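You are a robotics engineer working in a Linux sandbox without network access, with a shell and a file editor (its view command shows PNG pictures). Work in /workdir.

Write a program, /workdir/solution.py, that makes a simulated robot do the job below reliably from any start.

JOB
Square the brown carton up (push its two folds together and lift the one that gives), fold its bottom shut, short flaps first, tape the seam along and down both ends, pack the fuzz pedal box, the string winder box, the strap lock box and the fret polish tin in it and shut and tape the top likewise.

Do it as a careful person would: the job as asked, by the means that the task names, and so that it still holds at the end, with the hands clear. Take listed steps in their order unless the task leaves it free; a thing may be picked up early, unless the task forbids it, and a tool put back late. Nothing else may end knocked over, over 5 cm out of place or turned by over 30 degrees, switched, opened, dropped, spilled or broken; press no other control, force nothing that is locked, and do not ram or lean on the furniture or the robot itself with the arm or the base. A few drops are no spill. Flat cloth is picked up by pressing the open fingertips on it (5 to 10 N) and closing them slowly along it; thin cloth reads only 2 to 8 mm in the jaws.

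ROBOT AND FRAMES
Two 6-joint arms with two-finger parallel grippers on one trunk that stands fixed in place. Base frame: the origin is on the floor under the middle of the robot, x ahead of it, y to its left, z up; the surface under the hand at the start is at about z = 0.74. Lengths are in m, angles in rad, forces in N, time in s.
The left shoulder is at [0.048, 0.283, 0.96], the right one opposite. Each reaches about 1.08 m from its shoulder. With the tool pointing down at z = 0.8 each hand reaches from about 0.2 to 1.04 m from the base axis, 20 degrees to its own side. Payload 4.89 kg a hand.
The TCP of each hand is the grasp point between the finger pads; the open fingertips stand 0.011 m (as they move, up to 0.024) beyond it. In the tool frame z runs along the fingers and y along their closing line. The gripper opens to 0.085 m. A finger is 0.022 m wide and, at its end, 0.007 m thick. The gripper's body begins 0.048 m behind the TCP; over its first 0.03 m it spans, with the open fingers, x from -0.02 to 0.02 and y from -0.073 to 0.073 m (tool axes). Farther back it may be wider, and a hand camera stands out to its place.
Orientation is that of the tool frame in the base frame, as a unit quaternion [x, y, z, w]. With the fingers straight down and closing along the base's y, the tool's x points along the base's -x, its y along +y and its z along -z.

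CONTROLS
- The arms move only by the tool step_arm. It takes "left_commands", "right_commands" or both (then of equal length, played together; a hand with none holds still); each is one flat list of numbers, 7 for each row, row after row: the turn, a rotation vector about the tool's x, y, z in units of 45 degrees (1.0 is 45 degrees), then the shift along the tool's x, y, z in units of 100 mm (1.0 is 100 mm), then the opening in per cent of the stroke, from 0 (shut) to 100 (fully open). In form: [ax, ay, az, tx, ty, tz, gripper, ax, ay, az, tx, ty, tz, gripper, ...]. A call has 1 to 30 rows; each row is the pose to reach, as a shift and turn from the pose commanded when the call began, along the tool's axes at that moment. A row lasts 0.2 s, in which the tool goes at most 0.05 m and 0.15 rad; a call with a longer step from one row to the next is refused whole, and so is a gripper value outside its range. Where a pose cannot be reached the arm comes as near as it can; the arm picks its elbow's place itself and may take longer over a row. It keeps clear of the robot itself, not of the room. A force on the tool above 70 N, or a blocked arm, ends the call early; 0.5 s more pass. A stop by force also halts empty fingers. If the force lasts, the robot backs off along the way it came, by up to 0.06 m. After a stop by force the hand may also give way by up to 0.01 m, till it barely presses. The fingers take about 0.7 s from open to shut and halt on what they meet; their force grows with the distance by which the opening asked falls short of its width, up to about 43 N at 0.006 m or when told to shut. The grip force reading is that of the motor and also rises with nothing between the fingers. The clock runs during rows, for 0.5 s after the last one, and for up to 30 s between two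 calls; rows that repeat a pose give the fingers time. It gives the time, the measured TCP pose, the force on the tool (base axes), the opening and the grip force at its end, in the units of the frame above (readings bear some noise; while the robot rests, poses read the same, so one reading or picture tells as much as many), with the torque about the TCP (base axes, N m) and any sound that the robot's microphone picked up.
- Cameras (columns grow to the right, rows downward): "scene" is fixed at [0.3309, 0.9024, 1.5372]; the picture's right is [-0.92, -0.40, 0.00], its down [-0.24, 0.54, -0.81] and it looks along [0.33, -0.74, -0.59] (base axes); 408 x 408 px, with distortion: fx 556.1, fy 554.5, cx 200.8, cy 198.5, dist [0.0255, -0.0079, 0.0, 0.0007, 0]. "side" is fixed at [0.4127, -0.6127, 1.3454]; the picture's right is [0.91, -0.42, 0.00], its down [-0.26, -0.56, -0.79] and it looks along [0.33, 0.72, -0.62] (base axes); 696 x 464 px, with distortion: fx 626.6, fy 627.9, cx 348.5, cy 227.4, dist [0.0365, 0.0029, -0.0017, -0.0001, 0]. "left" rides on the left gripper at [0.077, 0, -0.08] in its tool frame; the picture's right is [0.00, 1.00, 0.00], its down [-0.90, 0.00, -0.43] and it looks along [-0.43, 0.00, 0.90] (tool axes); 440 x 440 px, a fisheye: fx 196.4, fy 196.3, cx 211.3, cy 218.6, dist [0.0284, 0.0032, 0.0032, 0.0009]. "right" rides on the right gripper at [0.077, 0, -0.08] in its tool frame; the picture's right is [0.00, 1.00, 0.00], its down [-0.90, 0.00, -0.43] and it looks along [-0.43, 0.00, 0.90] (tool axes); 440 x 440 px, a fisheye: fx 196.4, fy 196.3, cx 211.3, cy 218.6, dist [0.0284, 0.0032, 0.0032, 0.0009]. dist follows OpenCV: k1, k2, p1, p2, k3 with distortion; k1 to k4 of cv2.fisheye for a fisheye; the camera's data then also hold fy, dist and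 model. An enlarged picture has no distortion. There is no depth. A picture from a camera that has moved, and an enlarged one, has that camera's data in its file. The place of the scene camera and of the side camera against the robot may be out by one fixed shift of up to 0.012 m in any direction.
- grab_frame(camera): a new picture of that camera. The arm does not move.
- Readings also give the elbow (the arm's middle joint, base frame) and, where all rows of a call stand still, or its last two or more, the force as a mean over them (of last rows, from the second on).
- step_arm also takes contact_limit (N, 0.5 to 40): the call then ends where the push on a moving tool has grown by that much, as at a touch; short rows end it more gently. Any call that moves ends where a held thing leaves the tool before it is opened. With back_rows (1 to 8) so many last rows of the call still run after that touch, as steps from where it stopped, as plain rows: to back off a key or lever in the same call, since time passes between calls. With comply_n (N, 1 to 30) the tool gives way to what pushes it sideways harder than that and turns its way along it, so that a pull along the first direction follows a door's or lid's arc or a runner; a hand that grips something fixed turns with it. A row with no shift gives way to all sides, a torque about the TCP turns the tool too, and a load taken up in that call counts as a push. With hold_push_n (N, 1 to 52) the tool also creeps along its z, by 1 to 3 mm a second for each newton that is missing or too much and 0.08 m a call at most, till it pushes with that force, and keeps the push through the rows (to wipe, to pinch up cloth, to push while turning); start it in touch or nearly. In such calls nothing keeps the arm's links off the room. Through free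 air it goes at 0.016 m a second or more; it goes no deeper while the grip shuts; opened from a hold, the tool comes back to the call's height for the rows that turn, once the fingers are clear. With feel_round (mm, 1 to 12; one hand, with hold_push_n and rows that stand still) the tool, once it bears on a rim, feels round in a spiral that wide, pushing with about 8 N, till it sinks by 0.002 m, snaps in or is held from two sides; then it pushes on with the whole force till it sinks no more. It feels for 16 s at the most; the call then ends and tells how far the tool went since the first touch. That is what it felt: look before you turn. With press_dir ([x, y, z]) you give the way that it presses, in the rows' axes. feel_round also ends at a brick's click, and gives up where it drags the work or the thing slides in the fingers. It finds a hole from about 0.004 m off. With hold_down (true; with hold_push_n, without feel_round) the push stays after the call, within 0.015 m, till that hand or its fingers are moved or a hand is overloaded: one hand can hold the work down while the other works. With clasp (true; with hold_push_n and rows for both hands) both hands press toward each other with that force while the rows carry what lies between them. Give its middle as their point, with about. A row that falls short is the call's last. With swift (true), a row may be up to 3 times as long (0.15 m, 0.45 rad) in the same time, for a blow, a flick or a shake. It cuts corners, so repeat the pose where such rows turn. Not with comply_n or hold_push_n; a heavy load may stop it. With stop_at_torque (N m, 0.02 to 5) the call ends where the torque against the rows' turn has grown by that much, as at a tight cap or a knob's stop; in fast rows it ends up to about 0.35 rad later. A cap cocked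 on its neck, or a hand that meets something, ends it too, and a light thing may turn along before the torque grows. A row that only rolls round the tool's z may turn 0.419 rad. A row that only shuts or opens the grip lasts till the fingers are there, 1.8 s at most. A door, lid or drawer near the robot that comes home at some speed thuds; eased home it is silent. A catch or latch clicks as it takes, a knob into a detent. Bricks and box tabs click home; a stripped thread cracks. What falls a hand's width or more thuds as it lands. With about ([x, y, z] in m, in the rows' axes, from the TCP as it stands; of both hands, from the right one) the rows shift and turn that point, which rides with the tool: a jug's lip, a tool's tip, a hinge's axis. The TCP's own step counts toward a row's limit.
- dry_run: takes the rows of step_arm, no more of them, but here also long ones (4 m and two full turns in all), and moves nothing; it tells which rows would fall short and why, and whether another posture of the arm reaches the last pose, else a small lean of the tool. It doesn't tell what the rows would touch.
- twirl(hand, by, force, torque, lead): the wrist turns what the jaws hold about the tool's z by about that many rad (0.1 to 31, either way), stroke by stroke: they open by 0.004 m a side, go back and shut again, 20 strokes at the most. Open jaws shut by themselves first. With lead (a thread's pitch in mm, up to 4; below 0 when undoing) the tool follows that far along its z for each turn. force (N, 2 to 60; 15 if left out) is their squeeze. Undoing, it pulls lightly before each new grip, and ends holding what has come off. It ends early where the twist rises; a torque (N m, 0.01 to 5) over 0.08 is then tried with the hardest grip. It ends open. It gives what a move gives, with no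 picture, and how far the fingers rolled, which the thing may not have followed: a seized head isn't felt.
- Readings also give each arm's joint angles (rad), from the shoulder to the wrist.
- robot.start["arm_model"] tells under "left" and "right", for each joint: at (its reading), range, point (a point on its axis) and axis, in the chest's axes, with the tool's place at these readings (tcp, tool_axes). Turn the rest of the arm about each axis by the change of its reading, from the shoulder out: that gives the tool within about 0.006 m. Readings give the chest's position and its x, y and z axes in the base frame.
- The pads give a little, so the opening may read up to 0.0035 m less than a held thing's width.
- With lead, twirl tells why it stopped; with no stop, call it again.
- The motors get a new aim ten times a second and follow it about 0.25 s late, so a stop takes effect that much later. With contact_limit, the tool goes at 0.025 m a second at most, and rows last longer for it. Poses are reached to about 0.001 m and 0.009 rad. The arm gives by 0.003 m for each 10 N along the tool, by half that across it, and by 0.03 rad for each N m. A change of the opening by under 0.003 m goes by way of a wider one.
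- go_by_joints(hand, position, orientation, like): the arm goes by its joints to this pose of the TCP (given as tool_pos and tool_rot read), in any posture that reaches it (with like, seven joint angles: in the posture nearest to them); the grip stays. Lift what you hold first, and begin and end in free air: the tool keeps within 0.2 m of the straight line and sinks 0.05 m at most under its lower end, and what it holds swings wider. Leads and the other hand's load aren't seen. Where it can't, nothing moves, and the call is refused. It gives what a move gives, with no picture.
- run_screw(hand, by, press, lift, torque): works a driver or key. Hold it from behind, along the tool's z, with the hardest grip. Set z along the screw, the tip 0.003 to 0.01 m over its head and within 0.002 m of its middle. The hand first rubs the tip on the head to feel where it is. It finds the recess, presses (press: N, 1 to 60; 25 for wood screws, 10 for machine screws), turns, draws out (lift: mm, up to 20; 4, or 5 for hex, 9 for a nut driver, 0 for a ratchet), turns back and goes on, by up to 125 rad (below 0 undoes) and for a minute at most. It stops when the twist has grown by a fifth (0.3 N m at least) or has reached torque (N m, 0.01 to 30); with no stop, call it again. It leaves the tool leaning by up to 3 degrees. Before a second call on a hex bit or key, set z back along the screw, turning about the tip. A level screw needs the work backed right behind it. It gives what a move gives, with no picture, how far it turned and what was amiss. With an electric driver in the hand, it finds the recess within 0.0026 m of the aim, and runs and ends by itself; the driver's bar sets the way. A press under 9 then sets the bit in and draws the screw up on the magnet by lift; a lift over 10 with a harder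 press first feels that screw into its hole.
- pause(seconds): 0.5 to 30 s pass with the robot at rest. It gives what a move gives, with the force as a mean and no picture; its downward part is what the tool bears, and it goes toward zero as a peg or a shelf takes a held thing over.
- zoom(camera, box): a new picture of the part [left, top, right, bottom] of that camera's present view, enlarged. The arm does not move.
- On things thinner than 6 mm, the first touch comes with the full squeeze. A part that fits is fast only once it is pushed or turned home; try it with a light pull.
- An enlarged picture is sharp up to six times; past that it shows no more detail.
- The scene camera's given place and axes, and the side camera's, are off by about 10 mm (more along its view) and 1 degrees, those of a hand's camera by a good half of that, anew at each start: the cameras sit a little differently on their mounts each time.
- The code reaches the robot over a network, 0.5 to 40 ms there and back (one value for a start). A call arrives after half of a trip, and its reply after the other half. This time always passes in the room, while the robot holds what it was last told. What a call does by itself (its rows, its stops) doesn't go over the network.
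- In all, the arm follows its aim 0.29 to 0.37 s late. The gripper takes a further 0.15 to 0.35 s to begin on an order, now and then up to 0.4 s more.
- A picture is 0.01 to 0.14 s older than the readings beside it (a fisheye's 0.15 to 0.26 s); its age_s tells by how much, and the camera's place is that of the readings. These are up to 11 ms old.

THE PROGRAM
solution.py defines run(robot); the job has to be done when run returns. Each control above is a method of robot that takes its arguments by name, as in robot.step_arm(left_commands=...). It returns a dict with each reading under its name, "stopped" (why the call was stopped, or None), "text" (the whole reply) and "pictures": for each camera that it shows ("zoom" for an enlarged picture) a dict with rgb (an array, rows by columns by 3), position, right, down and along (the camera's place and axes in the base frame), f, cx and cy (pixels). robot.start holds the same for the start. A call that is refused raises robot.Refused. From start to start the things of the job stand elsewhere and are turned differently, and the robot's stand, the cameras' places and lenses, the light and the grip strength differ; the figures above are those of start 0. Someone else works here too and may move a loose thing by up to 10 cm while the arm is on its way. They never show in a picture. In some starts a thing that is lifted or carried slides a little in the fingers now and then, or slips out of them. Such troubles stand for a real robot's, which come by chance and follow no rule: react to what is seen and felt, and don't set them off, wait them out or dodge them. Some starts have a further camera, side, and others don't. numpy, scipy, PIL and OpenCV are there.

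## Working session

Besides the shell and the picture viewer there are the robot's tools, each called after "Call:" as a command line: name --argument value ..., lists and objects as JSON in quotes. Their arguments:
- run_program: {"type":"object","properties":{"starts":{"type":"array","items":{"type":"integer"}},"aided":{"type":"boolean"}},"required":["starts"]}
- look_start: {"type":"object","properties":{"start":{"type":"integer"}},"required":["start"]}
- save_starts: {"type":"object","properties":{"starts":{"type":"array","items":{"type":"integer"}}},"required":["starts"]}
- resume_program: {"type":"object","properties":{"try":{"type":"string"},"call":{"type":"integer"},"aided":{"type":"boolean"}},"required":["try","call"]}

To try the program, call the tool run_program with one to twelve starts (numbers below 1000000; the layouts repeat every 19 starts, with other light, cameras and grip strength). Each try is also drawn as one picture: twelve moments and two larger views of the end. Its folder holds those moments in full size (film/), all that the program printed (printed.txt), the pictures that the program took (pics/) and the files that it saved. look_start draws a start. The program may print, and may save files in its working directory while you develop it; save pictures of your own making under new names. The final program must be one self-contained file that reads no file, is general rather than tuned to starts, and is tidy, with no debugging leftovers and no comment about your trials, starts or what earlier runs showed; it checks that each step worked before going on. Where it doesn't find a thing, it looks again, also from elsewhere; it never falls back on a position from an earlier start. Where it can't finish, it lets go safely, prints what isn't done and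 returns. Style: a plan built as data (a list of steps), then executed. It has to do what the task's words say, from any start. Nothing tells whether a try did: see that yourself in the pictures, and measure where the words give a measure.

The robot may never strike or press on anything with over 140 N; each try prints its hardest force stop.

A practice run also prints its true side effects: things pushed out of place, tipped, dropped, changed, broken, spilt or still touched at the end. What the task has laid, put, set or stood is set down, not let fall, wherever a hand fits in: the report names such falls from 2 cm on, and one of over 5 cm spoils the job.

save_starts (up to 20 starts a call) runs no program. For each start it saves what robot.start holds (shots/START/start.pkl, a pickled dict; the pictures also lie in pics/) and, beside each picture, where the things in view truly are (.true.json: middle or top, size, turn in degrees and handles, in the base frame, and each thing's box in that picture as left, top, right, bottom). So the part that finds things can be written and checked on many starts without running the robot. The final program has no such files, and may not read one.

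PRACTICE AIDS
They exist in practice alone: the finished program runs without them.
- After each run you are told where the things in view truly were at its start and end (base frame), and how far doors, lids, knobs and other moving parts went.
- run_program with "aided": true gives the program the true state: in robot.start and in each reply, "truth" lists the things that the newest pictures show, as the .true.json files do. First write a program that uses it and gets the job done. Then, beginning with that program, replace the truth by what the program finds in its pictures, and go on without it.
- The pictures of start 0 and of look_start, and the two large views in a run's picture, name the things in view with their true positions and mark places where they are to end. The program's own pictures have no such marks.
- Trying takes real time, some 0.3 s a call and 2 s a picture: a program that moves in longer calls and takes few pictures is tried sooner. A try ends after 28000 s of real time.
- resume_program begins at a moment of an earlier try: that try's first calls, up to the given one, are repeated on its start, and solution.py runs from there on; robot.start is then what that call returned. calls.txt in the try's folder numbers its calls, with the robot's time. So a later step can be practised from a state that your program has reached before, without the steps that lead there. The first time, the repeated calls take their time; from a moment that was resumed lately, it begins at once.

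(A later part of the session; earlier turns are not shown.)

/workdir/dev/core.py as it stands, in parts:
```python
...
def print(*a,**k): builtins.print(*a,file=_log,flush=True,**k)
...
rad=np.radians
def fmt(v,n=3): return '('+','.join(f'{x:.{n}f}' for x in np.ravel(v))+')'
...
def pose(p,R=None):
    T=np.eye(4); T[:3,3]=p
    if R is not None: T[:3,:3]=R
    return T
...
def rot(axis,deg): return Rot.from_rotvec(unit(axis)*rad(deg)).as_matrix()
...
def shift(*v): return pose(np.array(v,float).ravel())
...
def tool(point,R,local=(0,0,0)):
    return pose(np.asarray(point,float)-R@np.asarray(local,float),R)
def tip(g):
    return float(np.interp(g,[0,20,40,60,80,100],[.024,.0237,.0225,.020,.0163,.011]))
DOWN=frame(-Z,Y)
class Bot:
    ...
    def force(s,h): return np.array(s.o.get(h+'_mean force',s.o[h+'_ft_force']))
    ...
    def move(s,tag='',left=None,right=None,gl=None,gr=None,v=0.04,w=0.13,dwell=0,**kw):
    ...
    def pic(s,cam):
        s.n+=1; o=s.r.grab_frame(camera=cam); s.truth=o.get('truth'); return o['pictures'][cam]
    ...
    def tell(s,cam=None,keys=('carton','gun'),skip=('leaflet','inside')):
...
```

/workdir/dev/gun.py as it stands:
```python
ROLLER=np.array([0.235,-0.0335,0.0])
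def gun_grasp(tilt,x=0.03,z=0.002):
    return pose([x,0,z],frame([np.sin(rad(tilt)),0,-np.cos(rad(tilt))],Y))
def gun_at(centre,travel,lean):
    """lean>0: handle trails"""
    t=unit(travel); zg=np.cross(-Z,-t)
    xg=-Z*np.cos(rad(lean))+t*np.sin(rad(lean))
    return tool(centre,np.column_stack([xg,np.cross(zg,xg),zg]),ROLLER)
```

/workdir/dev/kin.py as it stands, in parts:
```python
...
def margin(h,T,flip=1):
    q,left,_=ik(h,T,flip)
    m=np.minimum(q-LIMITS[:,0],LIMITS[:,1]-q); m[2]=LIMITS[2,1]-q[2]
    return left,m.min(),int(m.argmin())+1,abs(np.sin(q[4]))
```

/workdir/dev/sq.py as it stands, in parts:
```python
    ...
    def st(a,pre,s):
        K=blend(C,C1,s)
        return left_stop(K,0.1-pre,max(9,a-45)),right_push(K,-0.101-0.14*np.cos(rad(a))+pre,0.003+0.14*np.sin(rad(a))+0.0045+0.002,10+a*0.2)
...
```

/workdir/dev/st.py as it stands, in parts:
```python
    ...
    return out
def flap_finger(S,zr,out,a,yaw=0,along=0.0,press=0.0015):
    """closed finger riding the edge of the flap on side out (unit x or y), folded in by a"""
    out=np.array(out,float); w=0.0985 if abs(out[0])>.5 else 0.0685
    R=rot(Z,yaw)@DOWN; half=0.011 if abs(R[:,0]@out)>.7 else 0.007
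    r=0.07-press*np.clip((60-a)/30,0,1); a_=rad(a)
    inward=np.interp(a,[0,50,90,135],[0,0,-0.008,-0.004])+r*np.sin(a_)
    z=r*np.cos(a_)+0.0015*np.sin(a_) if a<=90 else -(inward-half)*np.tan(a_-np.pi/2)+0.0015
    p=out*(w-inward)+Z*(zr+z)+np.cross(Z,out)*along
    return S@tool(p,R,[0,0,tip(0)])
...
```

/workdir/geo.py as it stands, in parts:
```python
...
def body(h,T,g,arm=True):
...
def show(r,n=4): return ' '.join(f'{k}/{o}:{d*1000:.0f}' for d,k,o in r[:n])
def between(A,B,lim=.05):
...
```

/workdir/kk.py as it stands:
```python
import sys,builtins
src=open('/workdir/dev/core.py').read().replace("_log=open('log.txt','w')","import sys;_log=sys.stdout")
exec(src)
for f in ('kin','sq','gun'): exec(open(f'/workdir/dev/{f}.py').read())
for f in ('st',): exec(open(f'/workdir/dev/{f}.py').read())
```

```bash
cd /workdir; ./lg 5 5 300
```

```text
runs/018_start0 70 163.2 s step_arm
[1] left off  l:(617,160,1081) e3.2/0.2 F(0.2,-0.1,-0.3) M(0.01,0.01,-0.01) g85
[2] again  r:(580,-153,773) e1.7/0.5 F(0.7,-0.5,2.4) M(0.02,-0.15,-0.03) g4
   TRUTH baW=46 leW=134 riW=134
[3] again  r:(581,-181,783) e1.5/0.4 F(0.5,-0.8,2.9) M(-0.03,-0.18,-0.02) g4
   TRUTH baW=90 leW=90 riW=90
[4] turn  r:(623,-95,981) e2.4/0.2 F(0.3,-0.8,-0.1) M(-0.03,0.06,-0.02) g4
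[5] turn  r:(627,-84,982) e2.1/0.3 F(0.5,0.4,-0.8) M(0.03,0.02,-0.02) g4
   TRUTH C@[0.726, -0.031, 0.865],y-174.0,t90 babo=0 bato=0 baW=97 frbo=0 frto=1 lebo=-0 leW=83 ribo=-2 rito=-0 riW=83
[7] set  r:(627,-84,975) e4.4/0.3 F(0.2,-1.1,1.6) M(-0.09,0.04,0.02) g4
    >> stopped in row 2 (right hand): the force on the tool changed by as much as was asked; the commanded pose now lies on the row's line, as far along as the tool got
   TRUTH C@[0.728, -0.032, 0.861],y-173.0,t90 babo=0 bato=1 baW=97 frbo=0 frto=1 lebo=-0 leW=83 ribo=-0 rito=-0 riW=83
[8] let  r:(627,-84,975) e0.0/0.2 F(-0.0,-0.1,0.1) M(-0.01,0.01,0.02) g21
[9] up  r:(628,-85,1036) e0.9/0.0 F(0.2,0.8,0.3) M(-0.01,0.03,0.00) g21
   TRUTH C@[0.728, -0.031, 0.861],y-173.0,t90 babo=0 bato=1 baW=97 frbo=0 frto=1 lebo=-0 leW=83 ribo=-0 rito=-0 riW=83
[11] to  r:(640,-114,1034) e2.1/0.5 F(-0.7,0.2,1.3) M(-0.01,0.00,0.00) g0
[12] touch  r:(640,-114,1003) e1.7/0.4 F(0.2,0.6,1.3) M(0.02,0.03,-0.02) g0
[13] fold20  r:(662,-111,1000) e1.0/0.4 F(0.1,0.0,-0.1) M(0.00,0.02,0.01) g0
   TRUTH C@[0.728, -0.031, 0.861],y-173.0,t90 babo=0 bato=1 baW=97 frbo=0 frto=1 lebo=-0 leW=83 ribo=1 rito=-0 riW=83
[14] fold45  r:(688,-108,986) e1.5/0.4 F(0.1,-0.2,0.0) M(0.00,-0.05,0.00) g0
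   TRUTH C@[0.728, -0.031, 0.861],y-173.0,t90 babo=0 bato=1 baW=97 frbo=0 frto=1 lebo=-0 leW=83 ribo=1 rito=-0 riW=83
[15] fold90  r:(701,-108,936) e1.5/0.4 F(-0.4,-0.3,-0.2) M(-0.03,0.00,-0.02) g0
   TRUTH C@[0.728, -0.031, 0.861],y-173.0,t90 babo=0 bato=1 baW=97 frbo=0 frto=1 lebo=-0 leW=83 ribo=1 rito=-0 riW=83
[16] back  r:(668,-111,999) e1.7/0.4 F(0.0,0.1,-0.3) M(0.00,-0.03,0.04) g0
   TRUTH C@[0.728, -0.031, 0.861],y-173.0,t90 babo=0 bato=1 baW=97 frbo=0 frto=1 lebo=-0 leW=83 ribo=1 rito=-0 riW=83
[17] fold115  r:(697,-108,915) e1.7/0.4 F(-0.4,0.2,0.2) M(0.00,-0.03,0.03) g0
   TRUTH C@[0.728, -0.031, 0.861],y-173.0,t90 babo=0 bato=1 baW=97 frbo=0 frto=1 lebo=-0 leW=83 ribo=1 rito=-0 riW=83
[18] back  r:(693,-108,980) e2.0/0.4 F(-0.3,0.1,0.2) M(0.01,0.01,0.05) g0
   TRUTH C@[0.728, -0.031, 0.861],y-173.0,t90 babo=0 bato=1 baW=97 frbo=0 frto=1 lebo=-0 leW=83 ribo=1 rito=-0 riW=83
[19] fold135  r:(685,-110,902) e1.5/0.4 F(-0.1,-0.1,-0.2) M(-0.03,-0.03,-0.01) g0
   TRUTH C@[0.728, -0.031, 0.861],y-173.0,t90 babo=0 bato=1 baW=97 frbo=0 frto=1 lebo=-0 leW=83 ribo=1 rito=-0 riW=83
[20] back  r:(700,-107,960) e0.7/0.4 F(-0.1,0.0,-0.1) M(0.01,0.03,0.02) g0
   TRUTH C@[0.728, -0.031, 0.861],y-173.0,t90 babo=0 bato=1 baW=97 frbo=0 frto=1 lebo=-0 leW=83 ribo=1 rito=-0 riW=83
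[22] fold135  r:(684,-108,902) e1.8/0.4 F(-0.0,-0.0,0.0) M(-0.02,0.00,0.01) g0
[23] fold135  r:(684,-108,902) e1.8/0.4 F(0.2,-0.1,0.1) M(0.00,0.02,0.00) g0
   TRUTH C@[0.728, -0.031, 0.861],y-173.0,t90 babo=0 bato=1 baW=97 frbo=0 frto=1 lebo=-0 leW=83 ribo=1 rito=-0 riW=83
[24] back  r:(699,-107,959) e1.9/0.4 F(0.0,0.1,0.2) M(0.00,0.03,-0.02) g0
   TRUTH C@[0.728, -0.031, 0.861],y-173.0,t90 babo=0 bato=1 baW=97 frbo=0 frto=1 lebo=-0 leW=83 ribo=1 rito=-0 riW=83
[26] up  r:(698,-105,1040) e2.9/0.3 F(-0.9,0.0,0.0) M(-0.01,0.03,0.01) g0
[27] to  r:(834,-90,1034) e0.2/0.4 F(1.3,0.8,0.4) M(0.00,0.02,0.01) g0
[28] touch  r:(834,-89,1003) e1.1/0.4 F(0.1,-0.2,1.9) M(0.01,0.02,0.02) g0
[29] fold135  r:(788,-95,901) e0.7/0.4 F(-0.5,-0.5,2.1) M(0.02,-0.01,0.01) g0
   TRUTH C@[0.744, -0.032, 0.861],y-174.0,t90 babo=0 bato=1 baW=93 frbo=-0 frto=0 lebo=123 leto=-0 leW=87 ribo=1 riW=87
[30] back  r:(773,-97,959) e1.6/0.4 F(0.2,0.0,0.3) M(0.00,-0.02,-0.02) g0
   TRUTH C@[0.744, -0.032, 0.861],y-174.0,t90 babo=0 bato=1 baW=93 frbo=-0 frto=0 lebo=69 leto=-0 leW=87 ribo=1 riW=87
[32] up  r:(774,-98,1038) e2.4/0.3 F(-0.2,-1.9,0.7) M(0.04,-0.02,-0.01) g0
```

View /workdir/v/a.png

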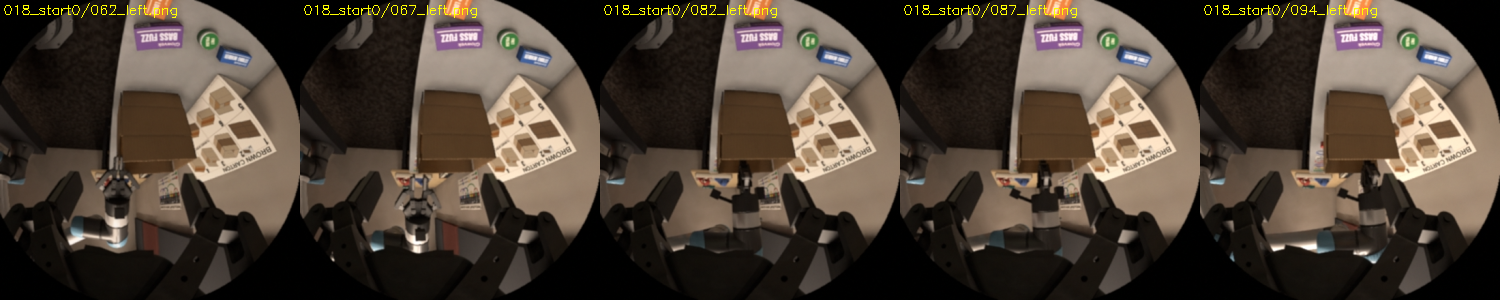

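```bash
cd /workdir; cat >> dev/st.py <<'EOF'
def truth_walls(b):
    tr={t['name'].replace('brown carton ',''):t for t in b.truth}
    f=tr['brown carton']; yaw=(f['yaw']+90)%180-90; R=rot(Z,yaw)
    c=np.array(f['centre']); 
    if 'back wall' in tr: c=(c+tr['back wall']['centre'])/2
    else: c=c-R[:,1]*0.072
    return pose([c[0],c[1],.74],R)
EOF
sed -i 's/w=0.0985 if abs(out\[0\])>.5 else 0.0685/w=0.1015 if abs(out[0])>.5 else 0.072/' dev/st.py
cat > dev/e6.py <<'EOF'
def run(robot):
    b=Bot(robot,dict(left=100,right=0))
    b.move('up',right=pose([.76,-.105,1.1],DOWN)); b.pic('right')
    for t in b.truth:
        if 'carton' in t['name'] and 'leaflet' not in t['name']: print(t['name'][13:],t.get('centre'),t.get('pivot'),t.get('handles'),t.get('now'))
    S=truth_walls(b)
    for out in(-X,X):
        F=lambda a: flap_finger(S,.171,out,a)
        prev=0 if out[0]<0 else 60
        b.move('to',right=shift(0,0,.03)@F(prev),gr=0)
        b.move('touch',right=F(prev),v=.01,dwell=2)
        for top,dw in((45,0),(90,0),(115,0),(135,0),(135,25),(148,0)) if out[0]<0 else ((148,0),):
            if not b.move(f'fold{top}',right=[F(a) for a in np.linspace(prev,top,14)],v=.01,dwell=2+dw): return
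            b.tell(keys=('bottom flap',))
            prev=top
            if top<90: continue
            prev=max(0,top-75)
            b.move('back',right=[F(a) for a in np.linspace(top,prev,8)],v=.01,dwell=3); b.tell(keys=('bottom flap',))
        b.move('up',right=pose([*b.T['right'][:2,3],1.06],DOWN)); b.tell('right')
    S=truth_walls(b)
    F=lambda a: flap_finger(S,.175,-Y,a)
    b.move('to',right=shift(0,0,.03)@F(0),gr=0)
    b.move('touch',right=F(0),v=.01,dwell=2)
    for a in range(10,91,10):
        b.move(f'long{a}',right=[F(a-5),F(a)],v=.01,dwell=2); b.tell()
        if np.linalg.norm(b.force('right'))>12: break
    b.move('up',right=pose([*b.T['right'][:2,3],1.06],DOWN)); b.tell('right')
EOF
./mk dev/sq.py dev/st.py dev/e6.py
```

```text
(no output)
```

Call:
resume_program --try "018_start0" --call 70 --aided true

```text
start 0: the program ran to its end; ended at 246 s after 37 calls; force stops 0; side effects: none; picture: runs/019_start0/film.png
truly, at the start (base frame, m): brown carton middle [0.763, -0.03, 0.742], turned -90.0 degrees; fuzz pedal box middle [0.68, 0.146, 0.761], turned -159.0 degrees; brown carton inside top [0.718, -0.03, 0.813], turned -90.0 degrees; string winder box middle [0.904, 0.191, 0.755], turned -164.0 degrees; strap lock box middle [0.656, 0.241, 0.753], turned -92.0 degrees; fret polish tin middle [0.8, 0.198, 0.755], turned -60.0 degrees; bridge saddle middle [0.54, 0.355, 0.749], turned -90.0 degrees; brown carton back bottom flap middle [0.677, -0.17, 0.751], turned to 0.0 degrees (shut 90.0, open 0.0); bass knob middle [0.596, 0.355, 0.749], turned -90.0 degrees; brown carton right bottom flap middle [0.681, -0.2, 0.744], turned to -0.0 degrees (shut 90.0, open 0.0); brown carton back wall middle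 [0.763, -0.17, 0.751], turned to 178.0 degrees (shut 90.0, open 0.0); brown carton right wall middle [0.763, -0.2, 0.744], turned to 2.0 degrees (shut 90.0, open 0.0); bridge saddle middle [0.54, 0.41, 0.749], turned -90.0 degrees; bridge thumb nut middle [0.596, 0.41, 0.75], turned -90.0 degrees; bass knob middle [0.652, 0.41, 0.749], turned -90.0 degrees; red tape gun middle [0.809, -0.373, 0.769], turned 5.0 degrees
truly, at the end (base frame, m): brown carton middle [0.766, -0.029, 0.861], turned -174.0 degrees; fuzz pedal box middle [0.678, 0.165, 0.761], turned -160.0 degrees; brown carton inside top [0.772, -0.1, 0.906], turned -174.0 degrees; string winder box middle [0.904, 0.191, 0.755], turned -164.0 degrees; strap lock box middle [0.656, 0.241, 0.753], turned -92.0 degrees; fret polish tin middle [0.8, 0.198, 0.755], turned -60.0 degrees; brown carton back bottom flap middle [0.773, -0.172, 0.948], turned to 0.0 degrees (shut 90.0, open 0.0); brown carton front bottom flap middle [0.765, -0.028, 0.948], turned to -0.5 degrees (shut 90.0, open 0.0); brown carton right bottom flap middle [0.669, -0.11, 0.944], turned to 1.2 degrees (shut 90.0, open 0.0); brown carton left bottom flap middle [0.837, -0.092, 0.921], turned to 69.8 degrees (shut 90.0, open 0.0); brown carton back wall middle [0.773, -0.172, 0.861], turned to 92.7 degrees (shut 90.0, open 0.0); brown carton right wall middle [0.668, -0.11, 0.861], turned to 87.3 degrees (shut 90.0, open 0.0); brown carton left wall middle [0.871, -0.091, 0.861], turned to 87.3 degrees (shut 90.0, open 0.0); brown carton back top flap middle [0.773, -0.171, 0.775], turned to 1.0 degrees (shut 90.0, open 0.0); brown carton front top flap middle [0.766, -0.029, 0.775], turned to 0.7 degrees (shut 90.0, open 0.0);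 brown carton right top flap middle [0.668, -0.11, 0.779], turned to 0.0 degrees (shut 90.0, open 0.0)
truly, parts that move: brown carton back bottom flap turns from 90 (shut) to 0 (open) degrees: 0 at the start, 0 to 0 on the way, 0 at the end; brown carton right bottom flap turns from 90 (shut) to 0 (open) degrees: -0 at the start, -1.8 to 1.2 on the way, 1.2 at the end; brown carton back wall turns from 90 (shut) to 0 (open) degrees: 178 at the start, 46.3 to 178 on the way, 92.7 at the end; brown carton right wall turns from 90 (shut) to 0 (open) degrees: 2 at the start, 2 to 133.7 on the way, 87.3 at the end; brown carton front bottom flap turns from 90 (shut) to 0 (open) degrees: 0.1 at the start, -0.5 to 0.5 on the way, -0.5 at the end; brown carton right top flap turns from 90 (shut) to 0 (open) degrees: -0 at the start, -0 to -0 on the way, 0 at the end; brown carton left bottom flap turns from 90 (shut) to 0 (open) degrees: 0 at the start, 0 to 124.2 on the way, 69.8 at the end; brown carton front top flap turns from 90 (shut) to 0 (open) degrees: 0.3 at the start, 0.3 to 1.3 on the way, 0.7 at the end
```

```bash
cd /workdir; ./lg 4 4 380
```

```text
runs/019_start0 107 245.6 s grab_frame
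[1] up  r:(758,-106,1100) e2.3/0.1 F(-0.1,-0.4,0.1) M(0.01,-0.01,0.01) g0
 [0.744, -0.032, 0.861] None None None
inside None None None None
back bottom flap [0.752, -0.176, 0.948] [0.752, -0.176, 0.912] [[0.72, -0.179, 0.975]] 0.0
front bottom flap [0.744, -0.032, 0.948] [0.744, -0.032, 0.912] [[0.776, -0.028, 0.975]] -0.5
left bottom flap [0.817, -0.096, 0.923] [0.85, -0.094, 0.908] [[0.794, -0.119, 0.935]] 64.9
right bottom flap [0.648, -0.114, 0.944] [0.647, -0.114, 0.908] [[0.647, -0.092, 0.971]] 1.2
back wall [0.752, -0.176, 0.861] [0.652, -0.184, 0.861] None 92.8
left wall [0.85, -0.094, 0.861] [0.851, -0.164, 0.861] None 87.2
right wall [0.647, -0.114, 0.861] [0.645, -0.044, 0.861] None 87.2
back top flap [0.752, -0.175, 0.775] [0.752, -0.176, 0.811] [[0.752, -0.174, 0.748]] 1.1
front top flap [0.744, -0.032, 0.775] [0.744, -0.032, 0.811] [[0.744, -0.033, 0.748]] 0.5
left top flap [0.85, -0.094, 0.779] [0.85, -0.094, 0.815] [[0.85, -0.094, 0.752]] -0.0
[3] to  r:(650,-115,1033) e2.9/0.2 F(-0.6,-0.6,-0.4) M(0.01,0.02,0.01) g0
[4] touch  r:(647,-113,1004) e1.3/0.3 F(0.2,0.1,-0.2) M(0.00,0.01,0.03) g0
[5] fold45  r:(696,-109,986) e1.3/0.3 F(-0.3,0.1,0.0) M(-0.03,-0.01,0.00) g0
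   TRUTH babo=0 frbo=-0 lebo=65 ribo=1
[6] fold90  r:(709,-107,938) e2.2/0.3 F(0.0,0.1,0.1) M(0.02,0.02,0.00) g0
   TRUTH babo=0 frbo=-0 lebo=65 ribo=1
[7] back  r:(664,-112,1002) e1.6/0.3 F(-0.1,-0.1,-0.1) M(0.01,0.01,0.00) g0
   TRUTH babo=0 frbo=-0 lebo=65 ribo=1
[8] fold115  r:(704,-108,916) e2.1/0.3 F(-0.2,0.0,-0.0) M(0.00,-0.02,0.01) g0
   TRUTH babo=0 frbo=-0 lebo=65 ribo=1
[9] back  r:(692,-110,991) e2.1/0.3 F(-0.1,-0.0,-0.0) M(0.00,0.00,-0.02) g0
   TRUTH babo=0 frbo=-0 lebo=65 ribo=1
[10] fold135  r:(693,-109,904) e1.9/0.3 F(-0.1,0.2,-0.2) M(-0.01,0.04,0.01) g0
   TRUTH babo=0 frbo=-0 lebo=65 ribo=1
[11] back  r:(706,-108,972) e1.1/0.3 F(0.1,-0.1,0.2) M(0.01,-0.01,-0.01) g0
   TRUTH babo=0 frbo=-0 lebo=65 ribo=1
[12] fold135  r:(692,-109,903) e1.4/0.3 F(-0.0,-0.1,-0.0) M(0.02,0.01,-0.03) g0
[13] fold135  r:(692,-109,903) e1.4/0.3 F(-0.1,0.0,-0.0) M(-0.02,0.01,0.00) g0
   TRUTH babo=0 frbo=-0 lebo=65 ribo=1
[14] back  r:(705,-108,973) e2.4/0.3 F(-0.3,0.1,0.1) M(0.03,-0.01,0.00) g0
   TRUTH babo=0 frbo=-0 lebo=65 ribo=1
[15] fold148  r:(680,-110,902) e1.6/0.2 F(0.1,0.4,0.0) M(0.02,0.00,0.03) g0
   TRUTH babo=0 frbo=-0 lebo=65 ribo=1
[16] back  r:(709,-108,957) e0.8/0.3 F(-0.2,0.0,0.1) M(0.03,0.02,0.00) g0
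   TRUTH babo=0 frbo=-0 lebo=65 ribo=1
[17] up  r:(707,-108,1059) e2.5/0.3 F(-1.0,0.5,1.2) M(-0.02,0.01,0.02) g0
   TRUTH C@[0.744, -0.032, 0.861],y-174.0,t90 babo=0 bato=1 baW=93 frbo=-0 frto=0 lebo=65 leW=87 ribo=1 rito=0 riW=87
[19] to  r:(790,-98,1001) e2.0/0.3 F(-0.8,-0.9,-0.3) M(-0.02,0.01,0.02) g0
[20] touch  r:(788,-100,971) e2.3/0.2 F(-0.1,-0.2,-0.0) M(0.01,-0.04,0.01) g0
[21] fold148  r:(815,-96,904) e2.9/0.2 F(-1.3,-0.1,2.5) M(-0.02,0.04,0.02) g0
   TRUTH babo=0 frbo=-0 lebo=124 ribo=1
[22] back  r:(787,-100,958) e1.6/0.2 F(0.3,-0.1,0.2) M(0.05,0.00,0.04) g0
   TRUTH babo=0 frbo=-0 lebo=70 ribo=1
[23] up  r:(784,-100,1061) e2.7/0.0 F(-0.2,-0.6,0.4) M(-0.02,0.01,0.01) g0
   TRUTH C@[0.766, -0.029, 0.861],y-174.0,t90 babo=0 bato=1 baW=93 frbo=-0 frto=1 lebo=70 leto=-0 leW=87 ribo=1 riW=87
[25] to  r:(779,-172,1040) e3.0/0.2 F(0.4,0.4,-0.2) M(0.02,0.03,-0.04) g0
[26] touch  r:(777,-171,1009) e1.5/0.2 F(0.1,0.0,-0.3) M(0.02,0.00,0.03) g0
[27] long10  r:(776,-160,1007) e0.7/0.2 F(0.1,0.2,-0.0) M(-0.01,0.00,0.02) g0
   TRUTH C@[0.766, -0.029, 0.861],y-174.0,t90 babo=0 bato=1 baW=93 frbo=-0 lebo=70 leto=-0 leW=87 ribo=1 rito=0 riW=87
[28] long20  r:(774,-148,1005) e1.6/0.2 F(0.0,-0.1,-0.1) M(0.02,-0.05,0.03) g0
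   TRUTH C@[0.766, -0.029, 0.861],y-174.0,t90 babo=0 bato=1 baW=93 frbo=-0 lebo=70 leto=-0 leW=87 ribo=1 rito=0 riW=87
[29] long30  r:(773,-136,1000) e2.1/0.2 F(0.1,0.1,-0.0) M(0.02,-0.01,0.02) g0
   TRUTH C@[0.766, -0.029, 0.861],y-174.0,t90 babo=0 bato=1 baW=93 frbo=-0 lebo=70 leto=-0 leW=87 ribo=1 rito=0 riW=87
[30] long40  r:(772,-127,994) e1.8/0.2 F(-0.1,0.1,-0.1) M(-0.04,0.01,-0.01) g0
   TRUTH C@[0.766, -0.029, 0.861],y-174.0,t90 babo=0 bato=1 baW=93 frbo=-0 lebo=70 leto=-0 leW=87 ribo=1 rito=0 riW=87
[31] long50  r:(771,-119,985) e0.8/0.2 F(-0.3,-0.1,0.1) M(0.02,-0.05,0.00) g0
   TRUTH C@[0.766, -0.029, 0.861],y-174.0,t90 babo=0 bato=1 baW=93 frbo=-0 frto=1 lebo=70 leto=-0 leW=87 ribo=1 riW=87
[32] long60  r:(772,-113,976) e1.8/0.2 F(0.2,0.1,0.4) M(0.00,-0.01,-0.01) g0
   TRUTH C@[0.766, -0.029, 0.861],y-174.0,t90 babo=0 bato=1 baW=93 frbo=-0 frto=1 lebo=70 leto=-0 leW=87 ribo=1 riW=87
[33] long70  r:(771,-108,965) e2.4/0.2 F(-0.0,-0.4,-0.1) M(0.02,-0.02,0.00) g0
   TRUTH C@[0.766, -0.029, 0.861],y-174.0,t90 babo=0 bato=1 baW=93 frbo=-0 frto=1 lebo=70 leto=-0 leW=87 ribo=1 riW=87
[34] long80  r:(771,-108,954) e2.2/0.2 F(0.1,0.0,-0.0) M(0.01,0.02,0.01) g0
   TRUTH C@[0.766, -0.029, 0.861],y-174.0,t90 babo=0 bato=1 baW=93 frbo=-0 frto=1 lebo=70 leto=-0 leW=87 ribo=1 riW=87
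[35] long90  r:(771,-108,943) e3.3/0.2 F(-0.2,0.0,0.0) M(0.00,0.01,-0.02) g0
   TRUTH C@[0.766, -0.029, 0.861],y-174.0,t90 babo=0 bato=1 baW=93 frbo=-0 frto=1 lebo=70 leto=-0 leW=87 ribo=1 riW=87
[36] up  r:(770,-108,1063) e3.8/0.4 F(-0.5,0.8,0.1) M(0.03,0.04,0.00) g0
   TRUTH C@[0.766, -0.029, 0.861],y-174.0,t90 babo=0 bato=1 baW=93 frbo=-0 frto=1 lebo=70 leW=87 ribo=1 rito=0 riW=87
```

View /workdir/v/a.png

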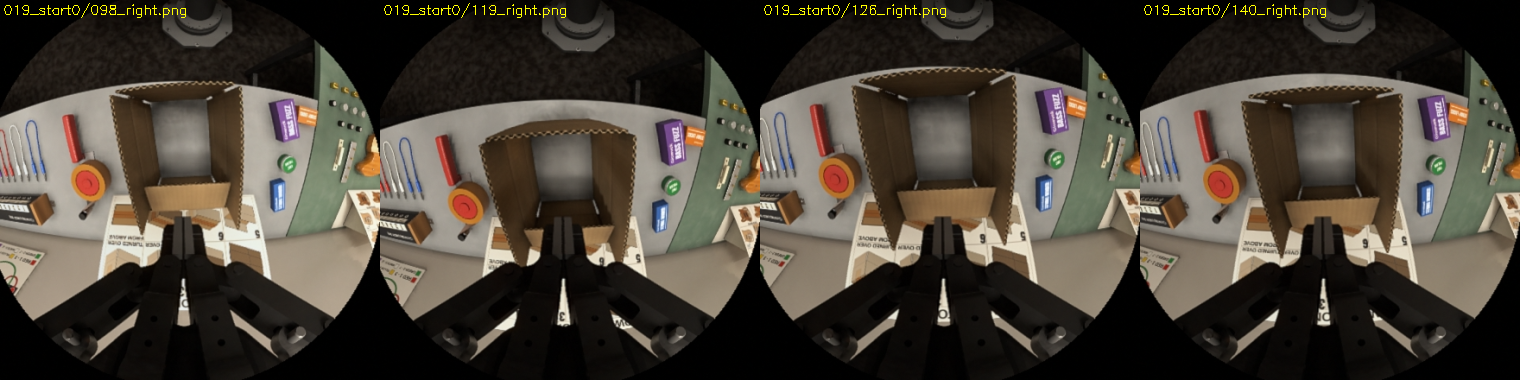

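```bash
cd /workdir; python3 - <<'EOF'
s=open('/workdir/dev/st.py').read()
s=s.replace("r=0.07-press","r=0.072-press").replace("press=0.0015","press=0.003")
open('/workdir/dev/st.py','w').write(s)
EOF
cat > dev/e6.py <<'EOF'
def run(robot):
    b=Bot(robot,dict(left=100,right=0))
    b.move('up',right=pose([.76,-.105,1.1],DOWN)); b.pic('right')
    S=truth_walls(b)
    for out in(-X,):
        F=lambda a: flap_finger(S,.168,out,a)
        prev=0
        b.move('to',right=shift(0,0,.012)@F(prev),gr=0)
        b.move('touch',right=shift(0,0,-.005)@F(prev),v=.002,contact_limit=2); print(fmt(F(0)[:3,3]))
        b.move('touch',right=F(0),dwell=2);b.tell()
        for top,dw in((10,0),(25,0),(45,0),(90,0),(115,0),(115,25)):
            if not b.move(f'fold{top}',right=[F(a) for a in np.linspace(prev,top,8)],v=.01,dwell=2+dw): return
            b.tell(keys=('bottom flap',))
            prev=top
            if top<90: continue
            prev=max(0,top-75)
            b.move('back',right=[F(a) for a in np.linspace(top,prev,8)],v=.01,dwell=3); b.tell(keys=('bottom flap',))
        b.move('up',right=pose([*b.T['right'][:2,3],1.06],DOWN)); b.tell('right')
    S=truth_walls(b)
    F=lambda a: flap_finger(S,.172,-Y,a)
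    b.move('to',right=shift(0,0,.012)@F(0),gr=0)
    b.move('touch',right=shift(0,0,-.005)@F(0),v=.002,contact_limit=2); print(fmt(F(0)[:3,3]))
    b.move('touch',right=F(0),dwell=2)
    for a in range(10,91,10):
        b.move(f'long{a}',right=[F(a-5),F(a)],v=.01,dwell=2); b.tell()
        if np.linalg.norm(b.force('right'))>15: break
    b.move('up',right=pose([*b.T['right'][:2,3],1.06],DOWN)); b.tell('right')
EOF
./mk dev/sq.py dev/st.py dev/e6.py
```

```text
(no output)
```

Call:
resume_program --try "018_start0" --call 70 --aided true

```text
start 0: the program ran to its end; ended at 217 s after 25 calls; force stops 0; side effects: none; picture: runs/020_start0/film.png
truly, at the start (base frame, m): brown carton middle [0.763, -0.03, 0.742], turned -90.0 degrees; fuzz pedal box middle [0.68, 0.146, 0.761], turned -159.0 degrees; brown carton inside top [0.718, -0.03, 0.813], turned -90.0 degrees; string winder box middle [0.904, 0.191, 0.755], turned -164.0 degrees; strap lock box middle [0.656, 0.241, 0.753], turned -92.0 degrees; fret polish tin middle [0.8, 0.198, 0.755], turned -60.0 degrees; bridge saddle middle [0.54, 0.355, 0.749], turned -90.0 degrees; brown carton back bottom flap middle [0.677, -0.17, 0.751], turned to 0.0 degrees (shut 90.0, open 0.0); bass knob middle [0.596, 0.355, 0.749], turned -90.0 degrees; brown carton right bottom flap middle [0.681, -0.2, 0.744], turned to -0.0 degrees (shut 90.0, open 0.0); brown carton back wall middle [0.763, -0.17, 0.751], turned to 178.0 degrees (shut 90.0, open 0.0); brown carton right wall middle [0.763, -0.2, 0.744], turned to 2.0 degrees (shut 90.0, open 0.0); bridge saddle middle [0.54, 0.41, 0.749], turned -90.0 degrees; bridge thumb nut middle [0.596, 0.41, 0.75], turned -90.0 degrees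; bass knob middle [0.652, 0.41, 0.749], turned -90.0 degrees; red tape gun middle [0.809, -0.373, 0.769], turned 5.0 degrees
truly, at the end (base frame, m): brown carton middle [0.72, -0.004, 0.861], turned -176.0 degrees; fuzz pedal box middle [0.678, 0.165, 0.761], turned -160.0 degrees; brown carton inside top [0.725, -0.075, 0.906], turned -176.0 degrees; string winder box middle [0.904, 0.191, 0.755], turned -164.0 degrees; strap lock box middle [0.656, 0.241, 0.753], turned -92.0 degrees; fret polish tin middle [0.8, 0.198, 0.755], turned -60.0 degrees; brown carton back bottom flap middle [0.728, -0.147, 0.948], turned to -0.3 degrees (shut 90.0, open 0.0); brown carton right bottom flap middle [0.652, -0.081, 0.928], turned to 55.6 degrees (shut 90.0, open 0.0); brown carton left bottom flap middle [0.794, -0.071, 0.924], turned to 64.5 degrees (shut 90.0, open 0.0); brown carton front bottom flap middle [0.72, -0.004, 0.948], turned to -0.5 degrees (shut 90.0, open 0.0); brown carton back wall middle [0.728, -0.147, 0.861], turned to 90.6 degrees (shut 90.0, open 0.0); brown carton left wall middle [0.826, -0.069, 0.861], turned to 89.4 degrees (shut 90.0, open 0.0); brown carton right wall middle [0.623, -0.083, 0.861], turned to 89.4 degrees (shut 90.0, open 0.0); brown carton back top flap middle [0.728, -0.148, 0.775], turned to -0.3 degrees (shut 90.0, open 0.0); brown carton left top flap middle [0.826, -0.069, 0.779], turned to -0.0 degrees (shut 90.0, open 0.0); brown carton right top flap middle [0.623, -0.082, 0.779], turned to 0.0 degrees (shut 90.0, open 0.0)
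truly, parts that move: brown carton back bottom flap turns from 90 (shut) to 0 (open) degrees: 0 at the start, -0.3 to 4.4 on the way, -0.3 at the end; brown carton right bottom flap turns from 90 (shut) to 0 (open) degrees: -0 at the start, -0 to 107 on the way, 55.6 at the end; brown carton back wall turns from 90 (shut) to 0 (open) degrees: 178 at the start, 90.5 to 178 on the way, 90.6 at the end; brown carton right wall turns from 90 (shut) to 0 (open) degrees: 2 at the start, 2 to 89.5 on the way, 89.4 at the end; brown carton front bottom flap turns from 90 (shut) to 0 (open) degrees: -0.5 at the start, -0.5 to -0.5 on the way, -0.5 at the end; brown carton left bottom flap turns from 90 (shut) to 0 (open) degrees: 64.9 at the start, 64.5 to 64.9 on the way, 64.5 at the end; brown carton left wall turns from 90 (shut) to 0 (open) degrees: 87.2 at the start, 87.2 to 89.5 on the way, 89.4 at the end; brown carton left top flap turns from 90 (shut) to 0 (open) degrees: -0 at the start, -0 to -0 on the way, -0 at the end
```

```bash
cd /workdir; ./lg 2 2 440
```

```text
runs/020_start0 95 217.4 s grab_frame
[1] up  r:(758,-106,1100) e2.1/0.1 F(-0.1,-0.4,0.3) M(0.01,-0.01,0.01) g0
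[3] to  r:(650,-115,1013) e2.6/0.2 F(-0.7,-0.7,-0.4) M(0.02,0.01,0.01) g0
[4] touch  r:(648,-113,1003) e6.9/0.4 F(0.0,0.2,0.6) M(0.02,0.03,-0.01) g0
    >> stopped in row 8 (right hand): the force on the tool changed by as much as was asked; the commanded pose now lies on the row's line, as far along as the tool got
(0.647,-0.115,1.001)
[5] touch  r:(646,-113,1003) e2.4/0.5 F(-0.2,0.8,3.0) M(-0.02,0.01,0.00) g0
   TRUTH C@[0.744, -0.032, 0.861],y-174.0,t90 babo=0 bato=1 baW=93 frbo=-0 frto=0 lebo=65 leto=-0 ribo=0 rito=0 riW=87
[6] fold10  r:(658,-114,1002) e2.5/0.5 F(-1.3,0.8,3.2) M(0.04,0.06,0.00) g0
   TRUTH babo=0 frbo=-0 lebo=65 ribo=6
[7] fold25  r:(676,-112,1000) e4.4/0.6 F(-1.1,-0.8,7.6) M(-0.03,0.05,0.03) g0
   TRUTH babo=0 frbo=-0 lebo=65 ribo=18
[8] fold45  r:(698,-110,987) e4.7/0.7 F(1.6,-0.2,7.4) M(-0.04,-0.03,-0.01) g0
   TRUTH babo=0 frbo=-0 lebo=65 ribo=40
[9] fold90  r:(712,-108,935) e1.7/0.6 F(1.4,-0.5,2.6) M(0.00,-0.01,-0.01) g0
   TRUTH babo=-0 frbo=-0 lebo=65 ribo=89
[10] back  r:(664,-113,999) e1.2/0.6 F(-0.1,0.1,0.1) M(-0.02,0.01,0.01) g0
   TRUTH babo=-0 frbo=-0 lebo=65 ribo=46
[11] fold115  r:(706,-109,913) e2.3/0.6 F(0.7,0.8,2.1) M(-0.03,0.03,-0.02) g0
   TRUTH babo=-0 frbo=-0 lebo=65 ribo=107
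[12] back  r:(692,-110,987) e0.2/0.6 F(-0.1,-0.1,-0.0) M(-0.04,0.00,0.04) g0
   TRUTH babo=-0 frbo=-0 lebo=65 ribo=56
[13] fold115  r:(707,-108,911) e0.7/0.6 F(-0.1,-0.1,0.0) M(0.00,0.03,-0.02) g0
[14] fold115  r:(707,-108,911) e0.7/0.6 F(0.0,-0.1,-0.2) M(0.01,0.02,0.00) g0
   TRUTH babo=-0 frbo=-0 lebo=65 ribo=56
[15] back  r:(691,-110,987) e1.2/0.6 F(0.1,-0.3,0.1) M(-0.03,0.04,0.02) g0
   TRUTH babo=-0 frbo=-0 lebo=65 ribo=56
[16] up  r:(688,-112,1063) e4.8/0.5 F(-0.5,-0.4,-1.1) M(0.02,0.03,0.00) g0
   TRUTH C@[0.724, -0.032, 0.861],y-175.0,t90 babo=-0 bato=0 baW=92 frbo=-0 frto=1 lebo=65 leW=88 ribo=56 rito=0 riW=88
[18] to  r:(730,-178,1017) e3.7/0.2 F(0.4,0.3,0.3) M(0.02,0.05,0.01) g0
[19] touch  r:(733,-177,1007) e6.8/0.2 F(-0.2,-0.1,1.1) M(-0.02,-0.02,-0.01) g0
    >> stopped in row 8 (right hand): the force on the tool changed by as much as was asked; the commanded pose now lies on the row's line, as far along as the tool got
(0.733,-0.176,1.005)
[20] touch  r:(733,-175,1006) e1.5/0.2 F(-0.8,-1.0,3.6) M(0.00,0.01,0.00) g0
[21] long10  r:(732,-165,1006) e2.6/0.4 F(1.3,-1.9,5.6) M(-0.05,-0.01,-0.03) g0
   TRUTH C@[0.723, -0.024, 0.861],y-175.0,t90 babo=2 bato=-2 baW=92 frbo=-0 lebo=65 leto=-0 leW=88 ribo=56 rito=0 riW=88
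[22] long20  r:(732,-154,1006) e5.3/0.6 F(0.8,-2.5,9.2) M(-0.04,-0.01,-0.02) g0
   TRUTH C@[0.721, -0.015, 0.861],y-176.0,t90 babo=4 bato=-4 baW=91 frbo=-0 lebo=65 leto=-0 leW=89 ribo=56 rito=0 riW=89
[23] long30  r:(731,-144,1005) e9.1/0.8 F(4.3,-3.9,17.2) M(-0.07,-0.02,-0.03) g0
   TRUTH C@[0.72, -0.006, 0.86],y-176.0,t90 babo=4 bato=-10 baW=90 frbo=-0 lebo=65 leto=-0 leW=90 ribo=56 rito=0 riW=90
[24] up  r:(732,-142,1060) e1.7/0.2 F(0.7,0.9,-1.1) M(-0.05,-0.02,0.00) g0
   TRUTH C@[0.72, -0.004, 0.861],y-176.0,t90 babo=-0 bato=-0 baW=91 frbo=-0 lebo=64 leto=-0 leW=89 ribo=56 rito=0 riW=89
```

View /workdir/v/a.png

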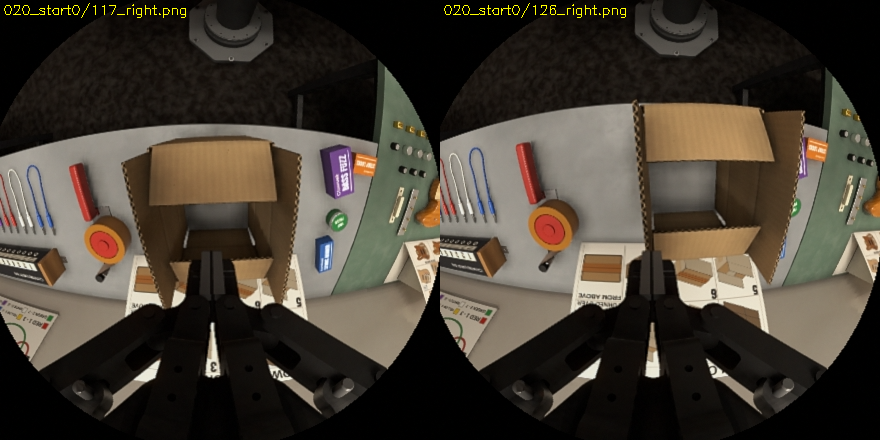

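```bash
cd /workdir; cat dev/e2.py; grep -n . runs/020_start0/calls.txt | sed -n '85,89p'
cat >> dev/st.py <<'EOF'
ACROSS=rot(Z,-90)@DOWN
def spread(S,zr,dz,y=0.035,lean=15,g=100):
    """open left hand on both short flaps"""
    return S@tool([0,y,zr+dz],rot(X,-lean)@ACROSS,[-.011,0,tip(g)])
def long_finger(S,zr,side,a,x=0.0,lean=25,r=0.058):
    """closed finger behind the long flap at y=side*0.072, camera outward"""
    a_=rad(a); u=np.array([0,-side*np.sin(a_),np.cos(a_)]); n=np.array([0,side*np.cos(a_),np.sin(a_)])
    p=np.array([x,side*.072,zr])+u*r+n*0.002
    R=rot(X,-side*lean)@rot(Z,-90*side)@DOWN
    k=np.clip((90-lean-a)/10,-1,1)
    return S@tool(p,R,[-0.011*k,0,tip(0)])
EOF
python3 -c "
from geo import *
S=pose([.728,-.104,.74],rot(Z,5))
L=spread(S,.168,-.002); print(fmt(margin('left',L),2),fmt(L[:3,0]))
for a in(0,30,60,90):
  R=long_finger(S,.172,-1,a); print(a,fmt(R[:3,3]),fmt(margin('right',R),2),show(between(body('right',R,0),body('left',L,100),.08),3))
R=long_finger(S,.172,-1,90,.03)
for a in(0,30,60,90):
  L=long_finger(S,.172,1,a,-.05); print(a,fmt(margin('left',L),2),show(between(body('right',R,0),body('left',L,0),.08),3))
"
```

```text
def run(robot):
    b=Bot(robot,dict(left=0,right=0))
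    H=gun_grasp(45); t=-X; P=np.array([0.765,0.0,0.762])
    RL=frame([0.5,-0.5,-0.7],[1,1,0]); 
    b.move('turn',right=gun_at(P+0.08*Z,t,0)@H,left=pose([0.70,0.13,0.87],RL),gl=100,dwell=3)
    b.move('down',right=gun_at(P+0.01*Z,t,0)@H,dwell=3)
    b.move('touch',right=gun_at(P-0.01*Z,t,0)@H,v=0.003,contact_limit=4)
    b.move('press',right=shift(0,0,-0.006)@b.T['right'],dwell=3)
    b.zoomat('left',P,70)
    for k in range(3):
        b.move('roll',right=shift(t*0.02)@b.T['right'],v=0.005,dwell=3)
    b.zoomat('left',P,70)
    b.move('up',right=shift(0,0,0.03)@b.T['right'],v=0.005,dwell=3); b.zoomat('left',P,70)
    b.move('down',right=gun_at(P+0.01*Z,t,33)@H,dwell=3)
    b.move('touch',right=gun_at(P-0.01*Z,t,33)@H,v=0.003,contact_limit=4)
    b.move('press',right=shift(0,0,-0.006)@b.T['right'],dwell=3)
    b.zoomat('left',P,70)
    for k in range(3):
        b.move('roll',right=shift(t*0.02)@b.T['right'],v=0.005,dwell=3)
    b.zoomat('left',P,70)
    b.move('up',right=shift(0,0,0.03)@b.T['right'],v=0.005,dwell=3); b.zoomat('left',P,70)
85:85 206.0 s step_arm
86:86 207.1 s step_arm
87:87 207.1 s grab_frame
88:88 208.4 s step_arm
89:89 210.6 s step_arm
(0.13,1.18,2.00,0.97) (-0.084,0.962,-0.259)
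0 (0.736,-0.198,0.987) (0.18,1.37,6.00,0.91) 
30 (0.734,-0.169,0.980) (0.18,1.41,6.00,0.91) 
60 (0.731,-0.142,0.962) (0.19,1.40,2.00,0.91) link/body:61 pad/body:66 pad/link:68
90 (0.729,-0.118,0.940) (0.19,1.37,2.00,0.91) link/body:45 pad/pad:48 body/body:49
0 (0.20,1.44,3.00,0.92) 
30 (0.18,1.39,2.00,0.92) link/pad:74 body/link:74 link/link:78
60 (0.18,1.34,2.00,0.93) body/body:52 link/link:54 body/link:56
90 (0.17,1.28,2.00,0.93) body/body:24 link/link:36 body/link:44
```

```bash
cd /workdir; cat > dev/e7.py <<'EOF'
def run(robot):
    b=Bot(robot,dict(left=100,right=0))
    b.pic('right'); S=truth_walls(b)
    RF=lambda a,x=0: long_finger(S,.172,-1,a,x)
    b.move('apart',right=shift(0,-.03,.08)@RF(0))
    b.move('over',left=spread(S,.168,.11),right=shift(0,-.02,0)@RF(0))
    b.move('hold',left=spread(S,.168,-.003),v=.015,dwell=2);b.tell('left')
    for a0,a1 in((0,30),(30,60),(60,90)):
        b.move('fold',right=[RF(a,.03*a/90) for a in np.linspace(a0,a1,6)],v=.01,dwell=2);b.tell()
    b.move('press',right=shift(0,0,-.004)@b.T['right'],dwell=2);b.tell()
    b.move('off',left=spread(S,.168,.10));b.tell('left')
    LF=lambda a: long_finger(S,.172,1,a,-.055)
    b.move('round',left=[shift(0,.03,.06)@LF(0),shift(0,.02,0)@LF(0)],gl=0)
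    for a0,a1 in((0,45),(45,90)):
        b.move('fold',left=[LF(a) for a in np.linspace(a0,a1,8)],v=.01,dwell=2);b.tell()
    hold=lambda dz: S@tool([-.055,0,.174+dz],rot(X,-25)@DOWN,[0,0.007,tip(0)])
    b.move('seam',left=[shift(0,0,.003)@LF(90),S@tool([-.055,0.0,.178],ACROSS,[0,0,tip(0)])],right=shift(0.02,-.02,0)@b.T['right'],v=.01,dwell=2);b.tell()
    b.move('seam',left=shift(0,0,-.009)@b.T['left'],dwell=2);b.tell()
    b.move('off',right=[shift(0,-.02,.05)@b.T['right'],pose([.72,-.36,1.0],DOWN)],gr=60);b.tell('right')
    G=pose([0.717,-0.398,0.769],rot(Z,5)); H=gun_grasp(45)
    b.move('to gun',right=G@H@shift(0,0,-.07)); b.move('in',right=G@H,v=.02); b.move('grip',gr=0,dwell=5)
    b.move('lift',right=shift(-.02,0,.2)@G@H,dwell=3); b.tell('left')
EOF
./mk dev/sq.py dev/st.py dev/gun.py dev/e7.py
```

```text
(no output)
```

Call:
resume_program --try "020_start0" --call 86 --aided true

```text
start 0: the program ran to its end; ended at 248 s after 23 calls; force stops 0; side effects: gear carton right bottom is still touched; carton gun is still touched; gear carton back bottom is still touched; picture: runs/021_start0/film.png
truly, at the start (base frame, m): brown carton middle [0.763, -0.03, 0.742], turned -90.0 degrees; fuzz pedal box middle [0.68, 0.146, 0.761], turned -159.0 degrees; brown carton inside top [0.718, -0.03, 0.813], turned -90.0 degrees; string winder box middle [0.904, 0.191, 0.755], turned -164.0 degrees; strap lock box middle [0.656, 0.241, 0.753], turned -92.0 degrees; fret polish tin middle [0.8, 0.198, 0.755], turned -60.0 degrees; bridge saddle middle [0.54, 0.355, 0.749], turned -90.0 degrees; brown carton back bottom flap middle [0.677, -0.17, 0.751], turned to 0.0 degrees (shut 90.0, open 0.0); bass knob middle [0.596,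 0.355, 0.749], turned -90.0 degrees; brown carton right bottom flap middle [0.681, -0.2, 0.744], turned to -0.0 degrees (shut 90.0, open 0.0); brown carton back wall middle [0.763, -0.17, 0.751], turned to 178.0 degrees (shut 90.0, open 0.0); brown carton right wall middle [0.763, -0.2, 0.744], turned to 2.0 degrees (shut 90.0, open 0.0); bridge saddle middle [0.54, 0.41, 0.749], turned -90.0 degrees; bridge thumb nut middle [0.596, 0.41, 0.75], turned -90.0 degrees; bass knob middle [0.652, 0.41, 0.749], turned -90.0 degrees; red tape gun middle [0.809, -0.373, 0.769], turned 5.0 degrees
truly, at the end (base frame, m): brown carton middle [0.709, 0.03, 0.861], turned -162.0 degrees; fuzz pedal box middle [0.678, 0.165, 0.761], turned -160.0 degrees; brown carton inside top [0.731, -0.038, 0.906], turned -162.0 degrees; string winder box middle [0.904, 0.191, 0.755], turned -164.0 degrees; strap lock box middle [0.656, 0.241, 0.753], turned -92.0 degrees; fret polish tin middle [0.8, 0.198, 0.755], turned -60.0 degrees; brown carton right bottom flap middle [0.666, -0.061, 0.909], turned to 88.8 degrees (shut 90.0, open 0.0); brown carton back bottom flap middle [0.748, -0.11, 0.948], turned to -2.2 degrees (shut 90.0, open 0.0); brown carton right wall middle [0.631, -0.07, 0.861], turned to 87.5 degrees (shut 90.0, open 0.0); red tape gun middle [0.79, -0.373, 0.97], turned 5.0 degrees; brown carton back wall middle [0.748, -0.108, 0.861], turned to 92.5 degrees (shut 90.0, open 0.0); brown carton front bottom flap middle [0.709, 0.03, 0.948], turned to 0.9 degrees (shut 90.0, open 0.0); brown carton left bottom flap middle [0.794, -0.016, 0.923], turned to 64.8 degrees (shut 90.0, open 0.0); brown carton right top flap middle [0.631, -0.07, 0.779], turned to 0.0 degrees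 (shut 90.0, open 0.0); brown carton back top flap middle [0.748, -0.108, 0.775], turned to 0.5 degrees (shut 90.0, open 0.0); brown carton left wall middle [0.825, -0.008, 0.861], turned to 87.5 degrees (shut 90.0, open 0.0)
truly, parts that move: brown carton back bottom flap turns from 90 (shut) to 0 (open) degrees: 0 at the start, -2.3 to 8.6 on the way, -2.2 at the end; brown carton right bottom flap turns from 90 (shut) to 0 (open) degrees: -0 at the start, -0 to 107 on the way, 88.8 at the end; brown carton back wall turns from 90 (shut) to 0 (open) degrees: 178 at the start, 90.2 to 178 on the way, 92.5 at the end; brown carton right wall turns from 90 (shut) to 0 (open) degrees: 2 at the start, 2 to 89.8 on the way, 87.5 at the end; brown carton front bottom flap turns from 90 (shut) to 0 (open) degrees: -0.5 at the start, -0.5 to 9.8 on the way, 0.9 at the end; brown carton left bottom flap turns from 90 (shut) to 0 (open) degrees: 64.9 at the start, 64.6 to 99.7 on the way, 64.8 at the end; brown carton left wall turns from 90 (shut) to 0 (open) degrees: 87.2 at the start, 86.8 to 89.8 on the way, 87.5 at the end; brown carton left top flap turns from 90 (shut) to 0 (open) degrees: -0 at the start, -0 to -0 on the way, -0 at the end
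```

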